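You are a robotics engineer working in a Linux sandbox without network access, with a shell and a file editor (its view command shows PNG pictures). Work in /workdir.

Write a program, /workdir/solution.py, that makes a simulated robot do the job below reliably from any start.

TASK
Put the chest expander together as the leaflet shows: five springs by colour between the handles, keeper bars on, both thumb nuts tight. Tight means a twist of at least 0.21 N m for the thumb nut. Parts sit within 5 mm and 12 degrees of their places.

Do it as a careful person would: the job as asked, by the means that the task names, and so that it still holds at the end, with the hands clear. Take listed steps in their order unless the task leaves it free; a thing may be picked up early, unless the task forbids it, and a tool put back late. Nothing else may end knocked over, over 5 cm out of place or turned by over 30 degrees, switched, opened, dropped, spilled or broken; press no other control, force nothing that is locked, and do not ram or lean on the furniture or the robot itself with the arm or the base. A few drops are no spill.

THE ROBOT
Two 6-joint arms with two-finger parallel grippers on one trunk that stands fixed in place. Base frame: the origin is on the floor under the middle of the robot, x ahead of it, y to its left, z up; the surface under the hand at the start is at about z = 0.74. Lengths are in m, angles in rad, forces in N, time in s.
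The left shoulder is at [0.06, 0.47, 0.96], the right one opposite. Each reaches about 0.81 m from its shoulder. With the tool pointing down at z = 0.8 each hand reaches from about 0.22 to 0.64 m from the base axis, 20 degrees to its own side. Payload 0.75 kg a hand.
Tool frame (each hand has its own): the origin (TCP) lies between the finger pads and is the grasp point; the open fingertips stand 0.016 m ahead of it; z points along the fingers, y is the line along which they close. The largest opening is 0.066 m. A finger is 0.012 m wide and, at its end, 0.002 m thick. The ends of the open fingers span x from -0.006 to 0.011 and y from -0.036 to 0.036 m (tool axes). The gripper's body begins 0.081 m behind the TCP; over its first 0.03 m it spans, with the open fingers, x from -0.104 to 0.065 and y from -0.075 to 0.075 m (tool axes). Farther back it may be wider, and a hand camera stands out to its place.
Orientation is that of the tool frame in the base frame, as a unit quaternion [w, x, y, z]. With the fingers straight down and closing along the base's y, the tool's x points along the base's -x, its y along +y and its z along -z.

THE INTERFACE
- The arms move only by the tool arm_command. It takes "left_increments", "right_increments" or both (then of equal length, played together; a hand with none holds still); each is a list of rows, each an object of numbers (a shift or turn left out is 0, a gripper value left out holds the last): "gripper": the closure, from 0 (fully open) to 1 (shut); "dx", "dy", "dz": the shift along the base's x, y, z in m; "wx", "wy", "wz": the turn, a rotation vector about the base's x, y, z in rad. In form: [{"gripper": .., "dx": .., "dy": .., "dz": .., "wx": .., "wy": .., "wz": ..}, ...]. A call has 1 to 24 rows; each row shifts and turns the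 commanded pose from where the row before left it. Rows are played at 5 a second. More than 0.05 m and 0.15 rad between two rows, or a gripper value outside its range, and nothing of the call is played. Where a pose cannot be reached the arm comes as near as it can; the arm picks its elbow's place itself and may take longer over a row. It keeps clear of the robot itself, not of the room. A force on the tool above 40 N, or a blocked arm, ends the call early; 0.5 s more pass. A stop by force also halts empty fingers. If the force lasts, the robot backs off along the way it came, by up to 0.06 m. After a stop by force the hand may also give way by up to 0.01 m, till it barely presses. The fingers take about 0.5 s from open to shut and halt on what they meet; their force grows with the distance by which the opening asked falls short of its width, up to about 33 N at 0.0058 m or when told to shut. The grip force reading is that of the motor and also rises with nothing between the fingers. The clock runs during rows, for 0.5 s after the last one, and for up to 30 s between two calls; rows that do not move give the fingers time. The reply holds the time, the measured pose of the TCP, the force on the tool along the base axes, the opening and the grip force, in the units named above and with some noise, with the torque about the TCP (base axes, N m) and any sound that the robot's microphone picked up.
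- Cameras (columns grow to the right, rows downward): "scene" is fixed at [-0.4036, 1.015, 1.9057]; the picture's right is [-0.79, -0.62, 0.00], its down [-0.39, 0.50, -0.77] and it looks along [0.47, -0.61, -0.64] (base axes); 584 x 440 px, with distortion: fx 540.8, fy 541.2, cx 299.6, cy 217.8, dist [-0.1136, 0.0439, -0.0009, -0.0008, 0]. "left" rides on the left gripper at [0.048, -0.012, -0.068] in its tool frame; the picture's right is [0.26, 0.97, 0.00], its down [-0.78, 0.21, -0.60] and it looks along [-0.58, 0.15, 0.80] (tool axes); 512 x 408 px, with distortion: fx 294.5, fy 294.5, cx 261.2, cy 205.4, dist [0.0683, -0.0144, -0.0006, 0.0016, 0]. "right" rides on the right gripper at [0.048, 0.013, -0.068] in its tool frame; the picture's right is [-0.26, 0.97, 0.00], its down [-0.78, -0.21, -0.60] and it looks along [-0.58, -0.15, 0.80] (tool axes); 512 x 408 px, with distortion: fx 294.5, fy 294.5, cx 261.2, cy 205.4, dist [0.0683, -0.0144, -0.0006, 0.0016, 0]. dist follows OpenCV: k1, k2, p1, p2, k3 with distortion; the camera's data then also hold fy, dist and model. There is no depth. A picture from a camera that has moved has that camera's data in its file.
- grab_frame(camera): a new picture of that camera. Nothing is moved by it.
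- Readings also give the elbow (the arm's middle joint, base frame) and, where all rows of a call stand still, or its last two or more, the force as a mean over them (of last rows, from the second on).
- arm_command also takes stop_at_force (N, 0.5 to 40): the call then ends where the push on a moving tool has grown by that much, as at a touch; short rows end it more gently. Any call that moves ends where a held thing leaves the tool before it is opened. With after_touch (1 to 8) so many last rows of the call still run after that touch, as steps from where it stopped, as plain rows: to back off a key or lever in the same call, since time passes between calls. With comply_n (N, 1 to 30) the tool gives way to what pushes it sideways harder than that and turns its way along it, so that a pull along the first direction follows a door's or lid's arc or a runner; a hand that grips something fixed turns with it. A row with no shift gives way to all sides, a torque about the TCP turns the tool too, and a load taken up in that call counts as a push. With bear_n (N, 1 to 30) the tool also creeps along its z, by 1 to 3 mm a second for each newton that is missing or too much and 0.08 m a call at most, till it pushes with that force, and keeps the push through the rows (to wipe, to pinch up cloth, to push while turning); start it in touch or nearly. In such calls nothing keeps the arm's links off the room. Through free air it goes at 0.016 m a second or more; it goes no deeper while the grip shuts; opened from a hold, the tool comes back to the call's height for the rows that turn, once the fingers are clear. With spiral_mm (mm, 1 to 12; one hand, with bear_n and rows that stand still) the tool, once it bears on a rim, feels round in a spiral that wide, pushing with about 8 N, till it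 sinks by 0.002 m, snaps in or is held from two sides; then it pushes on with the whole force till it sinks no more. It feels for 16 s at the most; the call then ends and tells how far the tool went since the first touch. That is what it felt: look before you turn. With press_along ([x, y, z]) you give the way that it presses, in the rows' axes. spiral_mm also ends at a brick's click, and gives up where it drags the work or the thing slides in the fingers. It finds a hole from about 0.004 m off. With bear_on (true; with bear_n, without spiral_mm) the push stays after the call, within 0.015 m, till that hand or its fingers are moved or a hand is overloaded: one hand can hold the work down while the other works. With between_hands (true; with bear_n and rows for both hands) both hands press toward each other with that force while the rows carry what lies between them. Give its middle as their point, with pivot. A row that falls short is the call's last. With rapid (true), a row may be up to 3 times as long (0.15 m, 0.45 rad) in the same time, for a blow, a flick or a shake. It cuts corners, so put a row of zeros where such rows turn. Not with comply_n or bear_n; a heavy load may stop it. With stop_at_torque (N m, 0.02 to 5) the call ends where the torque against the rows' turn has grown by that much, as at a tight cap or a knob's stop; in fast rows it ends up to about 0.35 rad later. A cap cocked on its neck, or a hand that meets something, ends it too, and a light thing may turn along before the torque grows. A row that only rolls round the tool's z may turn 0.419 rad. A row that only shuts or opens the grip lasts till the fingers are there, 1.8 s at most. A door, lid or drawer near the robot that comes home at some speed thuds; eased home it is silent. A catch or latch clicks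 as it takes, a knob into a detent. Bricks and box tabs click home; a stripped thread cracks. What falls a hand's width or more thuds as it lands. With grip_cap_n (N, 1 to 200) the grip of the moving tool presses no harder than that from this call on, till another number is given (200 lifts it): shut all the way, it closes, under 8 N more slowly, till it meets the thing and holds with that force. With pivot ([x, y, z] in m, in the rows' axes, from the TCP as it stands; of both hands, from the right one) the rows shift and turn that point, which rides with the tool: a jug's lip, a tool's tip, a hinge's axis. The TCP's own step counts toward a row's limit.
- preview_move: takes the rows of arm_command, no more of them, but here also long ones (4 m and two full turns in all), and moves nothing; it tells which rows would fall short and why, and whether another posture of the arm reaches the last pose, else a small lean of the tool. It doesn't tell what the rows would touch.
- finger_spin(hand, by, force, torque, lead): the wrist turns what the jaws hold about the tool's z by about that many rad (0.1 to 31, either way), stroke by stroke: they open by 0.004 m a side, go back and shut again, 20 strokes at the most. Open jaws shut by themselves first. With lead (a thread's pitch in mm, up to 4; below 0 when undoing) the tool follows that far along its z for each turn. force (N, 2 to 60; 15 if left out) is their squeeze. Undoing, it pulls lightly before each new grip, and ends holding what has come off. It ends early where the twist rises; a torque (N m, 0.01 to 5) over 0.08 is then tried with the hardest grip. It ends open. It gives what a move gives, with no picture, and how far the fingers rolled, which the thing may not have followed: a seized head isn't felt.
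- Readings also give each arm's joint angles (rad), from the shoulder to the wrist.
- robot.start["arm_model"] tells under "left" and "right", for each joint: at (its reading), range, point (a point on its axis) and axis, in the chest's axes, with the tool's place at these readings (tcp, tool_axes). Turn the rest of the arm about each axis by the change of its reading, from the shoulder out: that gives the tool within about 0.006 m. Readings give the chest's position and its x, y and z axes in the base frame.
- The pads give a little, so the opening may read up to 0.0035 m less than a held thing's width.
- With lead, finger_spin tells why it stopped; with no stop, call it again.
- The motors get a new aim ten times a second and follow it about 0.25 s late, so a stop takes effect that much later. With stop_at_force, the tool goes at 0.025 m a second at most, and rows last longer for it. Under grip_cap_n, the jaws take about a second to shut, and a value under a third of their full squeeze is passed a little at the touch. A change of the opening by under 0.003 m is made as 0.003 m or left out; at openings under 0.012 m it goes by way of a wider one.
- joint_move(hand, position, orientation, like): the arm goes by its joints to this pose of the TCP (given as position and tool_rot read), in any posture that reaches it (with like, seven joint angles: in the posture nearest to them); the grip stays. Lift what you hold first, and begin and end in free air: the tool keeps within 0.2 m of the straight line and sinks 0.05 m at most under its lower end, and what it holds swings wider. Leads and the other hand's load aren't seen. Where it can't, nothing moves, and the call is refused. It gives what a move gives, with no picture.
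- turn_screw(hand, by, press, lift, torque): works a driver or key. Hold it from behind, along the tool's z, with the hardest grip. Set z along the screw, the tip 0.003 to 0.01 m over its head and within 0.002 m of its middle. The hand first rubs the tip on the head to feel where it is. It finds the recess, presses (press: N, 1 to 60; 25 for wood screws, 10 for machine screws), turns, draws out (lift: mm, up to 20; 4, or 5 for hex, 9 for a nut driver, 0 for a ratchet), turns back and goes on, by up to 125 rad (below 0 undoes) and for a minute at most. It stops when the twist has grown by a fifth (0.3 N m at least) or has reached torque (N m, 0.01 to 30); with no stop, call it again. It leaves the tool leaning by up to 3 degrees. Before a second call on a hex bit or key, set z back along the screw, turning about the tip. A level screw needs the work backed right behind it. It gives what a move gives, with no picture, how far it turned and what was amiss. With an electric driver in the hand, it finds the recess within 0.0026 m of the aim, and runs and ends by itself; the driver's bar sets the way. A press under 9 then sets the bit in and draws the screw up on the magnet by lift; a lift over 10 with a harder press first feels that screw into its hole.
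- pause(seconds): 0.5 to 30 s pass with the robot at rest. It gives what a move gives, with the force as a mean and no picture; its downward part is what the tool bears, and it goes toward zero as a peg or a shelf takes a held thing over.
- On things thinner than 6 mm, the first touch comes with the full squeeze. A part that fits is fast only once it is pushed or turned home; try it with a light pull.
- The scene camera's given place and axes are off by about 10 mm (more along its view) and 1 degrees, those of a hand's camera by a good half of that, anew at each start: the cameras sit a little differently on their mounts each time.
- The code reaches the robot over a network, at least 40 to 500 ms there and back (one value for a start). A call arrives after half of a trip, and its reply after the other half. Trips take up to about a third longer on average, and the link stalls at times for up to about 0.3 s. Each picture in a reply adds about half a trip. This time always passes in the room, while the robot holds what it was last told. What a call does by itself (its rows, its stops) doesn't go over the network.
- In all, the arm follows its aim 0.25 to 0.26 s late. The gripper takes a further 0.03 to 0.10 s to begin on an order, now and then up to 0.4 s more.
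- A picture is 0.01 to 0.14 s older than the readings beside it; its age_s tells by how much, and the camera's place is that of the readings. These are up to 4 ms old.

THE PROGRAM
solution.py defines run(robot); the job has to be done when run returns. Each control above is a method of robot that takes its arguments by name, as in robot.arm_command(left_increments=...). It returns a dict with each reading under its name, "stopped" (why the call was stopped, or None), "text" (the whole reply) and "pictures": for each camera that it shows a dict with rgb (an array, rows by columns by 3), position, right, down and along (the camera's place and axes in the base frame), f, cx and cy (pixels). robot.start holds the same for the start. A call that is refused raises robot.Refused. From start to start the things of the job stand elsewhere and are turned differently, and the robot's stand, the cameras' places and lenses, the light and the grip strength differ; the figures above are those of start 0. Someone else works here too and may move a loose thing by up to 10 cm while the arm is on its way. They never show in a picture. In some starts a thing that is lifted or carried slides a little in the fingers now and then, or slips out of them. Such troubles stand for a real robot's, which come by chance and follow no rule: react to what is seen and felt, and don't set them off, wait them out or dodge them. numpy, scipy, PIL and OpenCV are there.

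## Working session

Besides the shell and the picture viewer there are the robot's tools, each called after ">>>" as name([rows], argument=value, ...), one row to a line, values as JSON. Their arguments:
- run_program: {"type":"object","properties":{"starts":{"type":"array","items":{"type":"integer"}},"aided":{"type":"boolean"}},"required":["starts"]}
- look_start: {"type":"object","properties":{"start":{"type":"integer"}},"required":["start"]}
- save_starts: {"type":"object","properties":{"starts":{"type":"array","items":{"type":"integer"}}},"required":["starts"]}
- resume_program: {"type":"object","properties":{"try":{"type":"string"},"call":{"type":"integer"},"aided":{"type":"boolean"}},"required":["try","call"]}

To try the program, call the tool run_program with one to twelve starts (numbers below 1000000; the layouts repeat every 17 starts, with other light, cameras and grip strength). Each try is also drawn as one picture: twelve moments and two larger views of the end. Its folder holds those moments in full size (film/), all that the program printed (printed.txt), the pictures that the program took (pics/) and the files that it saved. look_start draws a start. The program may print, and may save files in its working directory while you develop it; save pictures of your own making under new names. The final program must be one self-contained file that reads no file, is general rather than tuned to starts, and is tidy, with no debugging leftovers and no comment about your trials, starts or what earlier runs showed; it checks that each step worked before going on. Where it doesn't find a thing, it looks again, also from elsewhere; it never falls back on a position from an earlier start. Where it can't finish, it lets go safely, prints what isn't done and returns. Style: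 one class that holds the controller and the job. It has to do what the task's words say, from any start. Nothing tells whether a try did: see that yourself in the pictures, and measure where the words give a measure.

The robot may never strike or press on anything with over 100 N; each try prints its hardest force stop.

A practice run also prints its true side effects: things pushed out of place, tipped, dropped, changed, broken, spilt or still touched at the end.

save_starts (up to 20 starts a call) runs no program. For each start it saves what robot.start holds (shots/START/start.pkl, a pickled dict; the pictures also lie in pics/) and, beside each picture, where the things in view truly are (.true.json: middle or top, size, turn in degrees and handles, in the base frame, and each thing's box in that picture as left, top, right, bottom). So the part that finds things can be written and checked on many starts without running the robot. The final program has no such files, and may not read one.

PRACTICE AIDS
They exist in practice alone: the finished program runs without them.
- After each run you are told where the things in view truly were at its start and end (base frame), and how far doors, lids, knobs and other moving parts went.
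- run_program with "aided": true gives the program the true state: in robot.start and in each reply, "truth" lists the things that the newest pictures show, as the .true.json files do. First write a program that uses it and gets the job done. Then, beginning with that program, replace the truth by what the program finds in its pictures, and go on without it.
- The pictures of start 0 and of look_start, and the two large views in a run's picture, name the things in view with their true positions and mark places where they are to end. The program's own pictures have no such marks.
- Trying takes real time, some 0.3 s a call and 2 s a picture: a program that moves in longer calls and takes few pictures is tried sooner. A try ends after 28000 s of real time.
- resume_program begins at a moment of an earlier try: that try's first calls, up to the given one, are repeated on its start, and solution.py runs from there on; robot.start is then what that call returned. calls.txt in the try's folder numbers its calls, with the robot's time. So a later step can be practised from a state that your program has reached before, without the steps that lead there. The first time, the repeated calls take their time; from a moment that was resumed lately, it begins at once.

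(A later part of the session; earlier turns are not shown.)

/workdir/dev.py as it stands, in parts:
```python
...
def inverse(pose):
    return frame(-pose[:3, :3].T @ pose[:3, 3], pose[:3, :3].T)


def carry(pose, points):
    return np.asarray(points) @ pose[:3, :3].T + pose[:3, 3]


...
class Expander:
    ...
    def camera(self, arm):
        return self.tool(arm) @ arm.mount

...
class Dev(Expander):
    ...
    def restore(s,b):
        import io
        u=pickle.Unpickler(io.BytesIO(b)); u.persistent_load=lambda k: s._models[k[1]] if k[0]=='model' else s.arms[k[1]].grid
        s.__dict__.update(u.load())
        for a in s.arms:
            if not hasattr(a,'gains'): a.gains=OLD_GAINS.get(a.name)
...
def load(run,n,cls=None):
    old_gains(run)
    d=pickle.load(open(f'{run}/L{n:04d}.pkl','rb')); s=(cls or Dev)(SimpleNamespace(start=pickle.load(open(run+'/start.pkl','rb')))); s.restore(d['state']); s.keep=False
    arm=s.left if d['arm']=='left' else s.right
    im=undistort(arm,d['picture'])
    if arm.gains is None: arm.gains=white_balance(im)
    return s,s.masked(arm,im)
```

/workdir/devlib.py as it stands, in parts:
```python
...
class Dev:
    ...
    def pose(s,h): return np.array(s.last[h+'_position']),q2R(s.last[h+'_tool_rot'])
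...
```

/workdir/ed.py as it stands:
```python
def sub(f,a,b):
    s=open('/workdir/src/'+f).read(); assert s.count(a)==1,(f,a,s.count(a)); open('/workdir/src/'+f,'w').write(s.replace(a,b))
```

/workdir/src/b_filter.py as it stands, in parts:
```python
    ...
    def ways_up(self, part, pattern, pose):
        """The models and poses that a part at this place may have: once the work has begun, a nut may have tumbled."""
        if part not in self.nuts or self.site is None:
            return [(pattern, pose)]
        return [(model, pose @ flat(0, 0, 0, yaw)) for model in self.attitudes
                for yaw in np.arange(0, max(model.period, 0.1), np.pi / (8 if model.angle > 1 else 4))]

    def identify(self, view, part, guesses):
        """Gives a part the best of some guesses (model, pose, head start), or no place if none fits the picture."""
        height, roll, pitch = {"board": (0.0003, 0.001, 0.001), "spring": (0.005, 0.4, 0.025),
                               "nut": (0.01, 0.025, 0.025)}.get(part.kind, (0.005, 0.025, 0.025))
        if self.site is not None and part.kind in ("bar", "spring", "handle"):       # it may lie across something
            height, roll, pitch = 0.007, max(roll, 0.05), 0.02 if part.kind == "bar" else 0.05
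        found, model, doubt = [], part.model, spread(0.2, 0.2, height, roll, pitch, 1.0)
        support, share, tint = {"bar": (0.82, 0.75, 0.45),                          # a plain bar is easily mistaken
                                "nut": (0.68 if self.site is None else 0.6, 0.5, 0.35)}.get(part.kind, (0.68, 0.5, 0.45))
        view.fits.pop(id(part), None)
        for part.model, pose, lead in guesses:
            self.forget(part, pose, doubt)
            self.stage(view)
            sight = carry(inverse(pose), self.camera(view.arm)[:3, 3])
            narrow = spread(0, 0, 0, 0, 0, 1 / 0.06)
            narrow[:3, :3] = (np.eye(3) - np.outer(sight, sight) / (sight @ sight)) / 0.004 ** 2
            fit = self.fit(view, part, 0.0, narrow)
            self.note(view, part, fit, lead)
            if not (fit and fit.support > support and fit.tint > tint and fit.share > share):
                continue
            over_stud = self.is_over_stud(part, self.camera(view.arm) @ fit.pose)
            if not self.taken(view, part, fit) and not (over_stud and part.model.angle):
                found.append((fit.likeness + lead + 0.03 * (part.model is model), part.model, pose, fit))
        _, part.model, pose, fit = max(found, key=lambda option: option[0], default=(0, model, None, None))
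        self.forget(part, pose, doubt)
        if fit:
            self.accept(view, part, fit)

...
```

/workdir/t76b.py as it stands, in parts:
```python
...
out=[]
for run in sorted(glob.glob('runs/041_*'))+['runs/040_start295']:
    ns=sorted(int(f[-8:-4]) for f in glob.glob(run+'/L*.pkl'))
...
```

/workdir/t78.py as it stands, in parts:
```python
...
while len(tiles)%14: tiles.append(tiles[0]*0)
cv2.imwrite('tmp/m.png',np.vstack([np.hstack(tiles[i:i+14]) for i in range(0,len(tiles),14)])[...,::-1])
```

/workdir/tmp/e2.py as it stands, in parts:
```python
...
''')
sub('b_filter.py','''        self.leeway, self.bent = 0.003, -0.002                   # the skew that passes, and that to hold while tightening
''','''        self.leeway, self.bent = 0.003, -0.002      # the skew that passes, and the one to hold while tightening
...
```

```bash
cd /workdir; cp -r src tmp/src_0250; cat final.py; python3 final.py; wc final_solution.py; sed -n 30,86p final_solution.py
```

```text
"""Builds the finished program (no development hooks) as final_solution.py; with an argument also as solution.py."""
import glob,re,sys,ast
text=''.join(open(f).read() for f in sorted(glob.glob('src/[a-f]_*.py')))
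text=re.sub(r'        else:\n +self\.report\("rejected".*\n','',text)
text=re.sub(r'(?m)^ +self\.(report|note)\(.*\n','',text)
text=text.replace('\n    def note(self, *args):\n        pass\n','')
text=text.replace('def observe(what, *needed)','def observe(*needed)').replace('observe("hover", ','observe(')
text=re.sub(r'observe\("\w+"\)','observe()',text)
text=text.rstrip('\n')+'\n\n\ndef run(robot):\n    Expander(robot).work()\n'
tree=ast.parse(text)
open('final_solution.py','w').write(text)
if sys.argv[1:]: open('solution.py','w').write(text)
for i,l in enumerate(text.split('\n'),1):
    if len(l)>120 or l!=l.rstrip(): print(i,len(l),l.strip()[:150])
names=[n.id for n in ast.walk(tree) if isinstance(n,ast.Name) and isinstance(n.ctx,ast.Load)]+[n.attr for n in ast.walk(tree) if isinstance(n,ast.Attribute) and isinstance(n.ctx,ast.Load)]
for n in ast.walk(tree):
    if isinstance(n,ast.FunctionDef):
        if n.name not in names and n.name not in('run','__init__'): print('unused function',n.name)
        loads={m.id for m in ast.walk(n) if isinstance(m,ast.Name) and isinstance(m.ctx,ast.Load)}
        stores={m.id for m in ast.walk(n) if isinstance(m,ast.Name) and isinstance(m.ctx,ast.Store)}|{a.arg for a in n.args.args}
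        if stores-loads-{'_'}: print('unused in',n.name,stores-loads-{'_'})
    if isinstance(n,ast.Attribute) and isinstance(n.ctx,ast.Store) and n.attr not in names: print('attribute never read',n.attr,n.lineno)
    if isinstance(n,ast.Call) and getattr(n.func,'id','')=='SimpleNamespace':
        for k in n.keywords:
            if k.arg not in names: print('field never read',k.arg,n.lineno)
import builtins
defined={n.id for n in ast.walk(tree) if isinstance(n,ast.Name) and isinstance(n.ctx,ast.Store)}|{n.name for n in ast.walk(tree) if isinstance(n,(ast.FunctionDef,ast.ClassDef))}|{n.arg for n in ast.walk(tree) if isinstance(n,ast.arg)}|{(n.asname or n.name) for n in ast.walk(tree) if isinstance(n,ast.alias)}|{n.name for n in ast.walk(tree) if isinstance(n,ast.ExceptHandler)}|set(dir(builtins))
print('undefined',{n.id for n in ast.walk(tree) if isinstance(n,ast.Name)}-defined)
selfs={n.attr for n in ast.walk(tree) if isinstance(n,ast.Attribute) and getattr(n.value,'id','')=='self' and isinstance(n.ctx,ast.Load)}
print('unknown attributes',selfs-defined-{n.attr for n in ast.walk(tree) if isinstance(n,ast.Attribute) and isinstance(n.ctx,ast.Store)}, len(text.split('\n')),'lines')
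887 121 "nut": (0.68 if self.site is None else 0.6, 0.5, 0.35)}.get(part.kind, (0.68, 0.5, 0.45))
undefined set()
unknown attributes set() 2108 lines
  2107  13567 114298 final_solution.py
# ---------------------------------------------------------------------------------- geometry

def turn(vector):
    return Rotation.from_rotvec(vector).as_matrix()


def frame(position=(0, 0, 0), rotation=(0, 0, 0)):
    """A 4 x 4 pose from a position and a rotation vector or matrix."""
    pose = np.eye(4)
    pose[:3, :3] = rotation if np.ndim(rotation) == 2 else turn(np.array(rotation, float))
    pose[:3, 3] = position
    return pose


def flat(x, y, z, yaw=0.0):
    return frame((x, y, z), (0, 0, yaw))


def inverse(pose):
    return frame(-pose[:3, :3].T @ pose[:3, 3], pose[:3, :3].T)


def carry(pose, points):
    return np.asarray(points) @ pose[:3, :3].T + pose[:3, 3]


def step(six):
    return frame(six[:3], six[3:])


def twist(pose):
    return np.r_[pose[:3, 3], Rotation.from_matrix(pose[:3, :3]).as_rotvec()]


def adjoint(pose):
    """Carries a small twist (shift, turn) out of the given frame."""
    rotation = pose[:3, :3]
    return np.block([[rotation, np.cross(pose[:3, 3], rotation.T).T], [np.zeros((3, 3)), rotation]])


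def bearing(vector):
    return np.arctan2(vector[..., 1], vector[..., 0])


def yaw_of(pose):
    return bearing(pose[..., :3, 0])


def wrap(angle, period=2 * np.pi):
    return (angle + period / 2) % period - period / 2


def spread(*sigmas):
    return np.diag(np.square(sigmas))


# ------------------------------------------------------------------------------- part models
```

```bash
cd /workdir; cat > t82.py <<'E'
import sys,builtins,dev,glob
from dev import *
dev.print=lambda *a: None
runs={}
for r in sorted(glob.glob('runs/041_*'))+sorted(glob.glob('runs/042_*'))+sorted(glob.glob('runs/038_*')):
    runs.setdefault(int(r.split('start')[1])%17,r)
tiles=[]
for lay,run in sorted(runs.items()):
    ns=sorted(int(f[-8:-4]) for f in glob.glob(run+'/L*.pkl'))
    s=Dev(SimpleNamespace(start=pickle.load(open(run+'/start.pkl','rb')))); best=None
    for n in ns[6:60]:
        d=pickle.load(open(f'{run}/L{n:04d}.pkl','rb')); s.restore(d['state']); arm=s.left if d['arm']=='left' else s.right
        if s.boards[0].pose is None or s.boards[1].pose is None: continue
        mid=(s.boards[0].pose[:3,3]+s.boards[1].pose[:3,3])/2; spot=np.array([mid[0]+0.29,mid[1]+0.03,0.87])
        p=carry(inverse(s.camera(arm)),spot); u=p[:2]/p[2]*arm.lens[0,0]+arm.lens[:2,2]
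        score=-np.linalg.norm((u-(256,290))/(200,100))-2*p[2]
        if p[2]>0.1 and (not best or score>best[0]): best=(score,d['picture']['rgb'],n)
    im=np.ascontiguousarray(best[1][150:]); cv2.putText(im,f"{lay} {run[-3:]}",(4,16),0,0.6,(255,0,255),2); tiles.append(im)
while len(tiles)%4: tiles.append(tiles[0]*0)
cv2.imwrite('tmp/m.png',np.vstack([np.hstack(tiles[i:i+4]) for i in range(0,len(tiles),4)])[...,::-1])
E
OMP_NUM_THREADS=1 python3 t82.py
```

```text
(no output)
```

View /workdir/tmp/m.png

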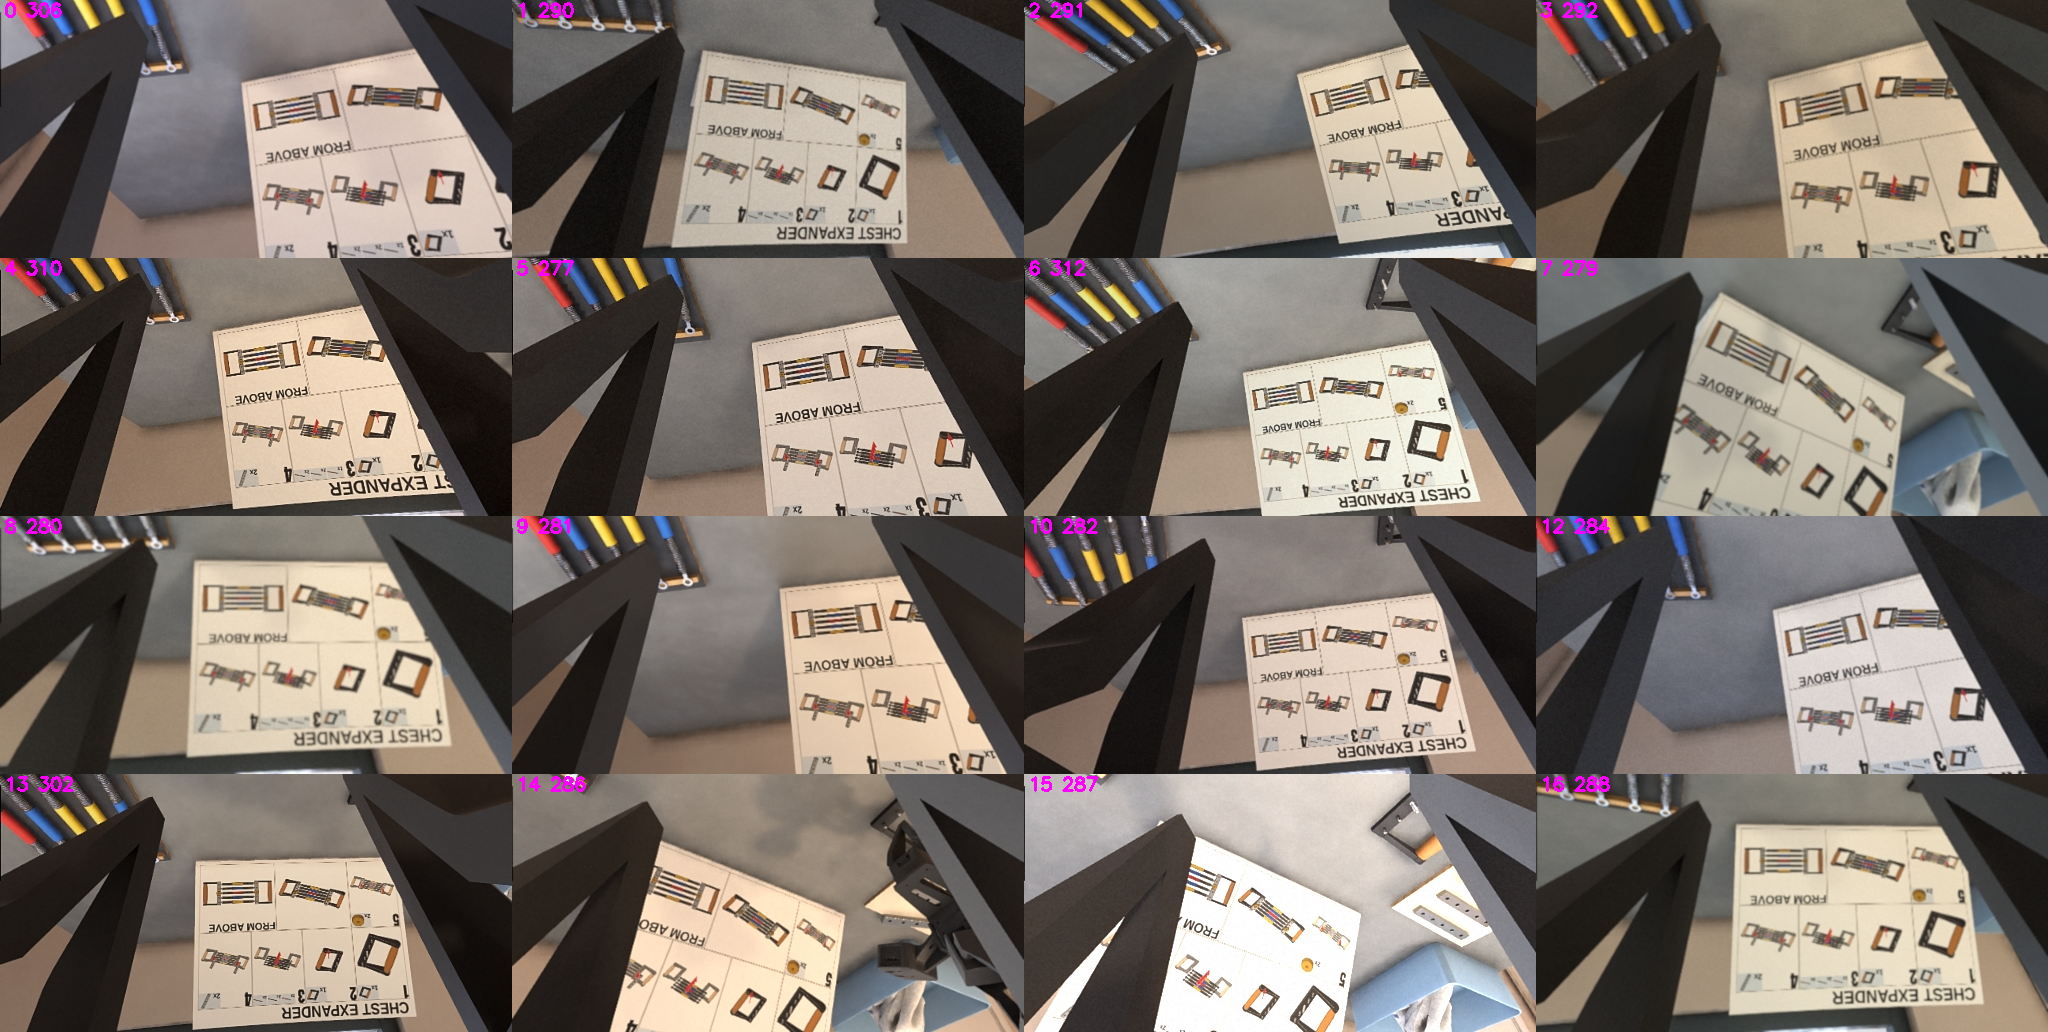

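```bash
cd /workdir; python3 - <<'E'
import sys; sys.path.insert(0,'/workdir')
from ed import sub
sub('b_filter.py','''        support, share, tint = {"bar": (0.82, 0.75, 0.45),                          # a plain bar is easily mistaken
                                "nut": (0.68 if self.site is None else 0.6, 0.5, 0.35)}.get(part.kind, (0.68, 0.5, 0.45))
''','''        demands = {"bar": (0.82, 0.75, 0.45),                                       # a plain bar is easily mistaken
                   "nut": (0.68 if self.site is None else 0.6, 0.5, 0.35)}
        support, share, tint = demands.get(part.kind, (0.68, 0.5, 0.45))
''')
sub('b_filter.py','''        """The models and poses that a part at this place may have: once the work has begun, a nut may have tumbled."""''','''        """The models and poses that a part at this place may have: once the work has begun, a nut may have tumbled."""''')
E
python3 build.py; python3 final.py go; cp solution.py tmp/final_0250.py; grep -n -i "start [0-9]\|trial\|debug\|todo\|truth\|open(\|pickle\|report" solution.py; grep -n "#" solution.py | grep -v "# -----" | cut -c1-170 | awk -F'#' '{print $2}' | head -60
```

```text
undefined set()
unknown attributes set() 2109 lines
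 height of the table top
 thickness of the two boards
 the readings that belong to real joints
 edge directions that are told apart
 and their spread, in degrees
 the middle between the fingertips in the tool frame
 of a spring
 points that steer a keeper bar
 the expander
 the map of the table
 it has play
 the ribbed coils have no clear outline
 only the eyes' upper faces stand out
 no seams where the solids meet
 its sides mirror the table
 they tell which way round it lies
 only the upper edges stand out
 in dim light the hollows hardly show
 an overexposed colour is paler and needs no balancing
 All outlines may look a little too wide or too narrow; that freedom is taken out of the result.
 slack between a motor and its link
 first guess of how far each joint trails its aim
 and of how far it hangs off its aim
 the foot of a nut that is turned, in the tool frame
 N m that make a nut tight
 of the wrist's roll, in N m for a radian
 the skew that tightening the second nut takes back
 the TCP's least height on the way
 of each step, and in a row
 the skew that passes, and the one to hold while tightening
 it may have tumbled, and it mirrors what it lies next to
 it may lie across something
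 a plain bar is easily mistaken
 other holds get their chance
 The shut fingers have centred the part and squared it to their faces.
 the links give under the pull
 it leans against the coming twist
 a newly centred grip holds more
```

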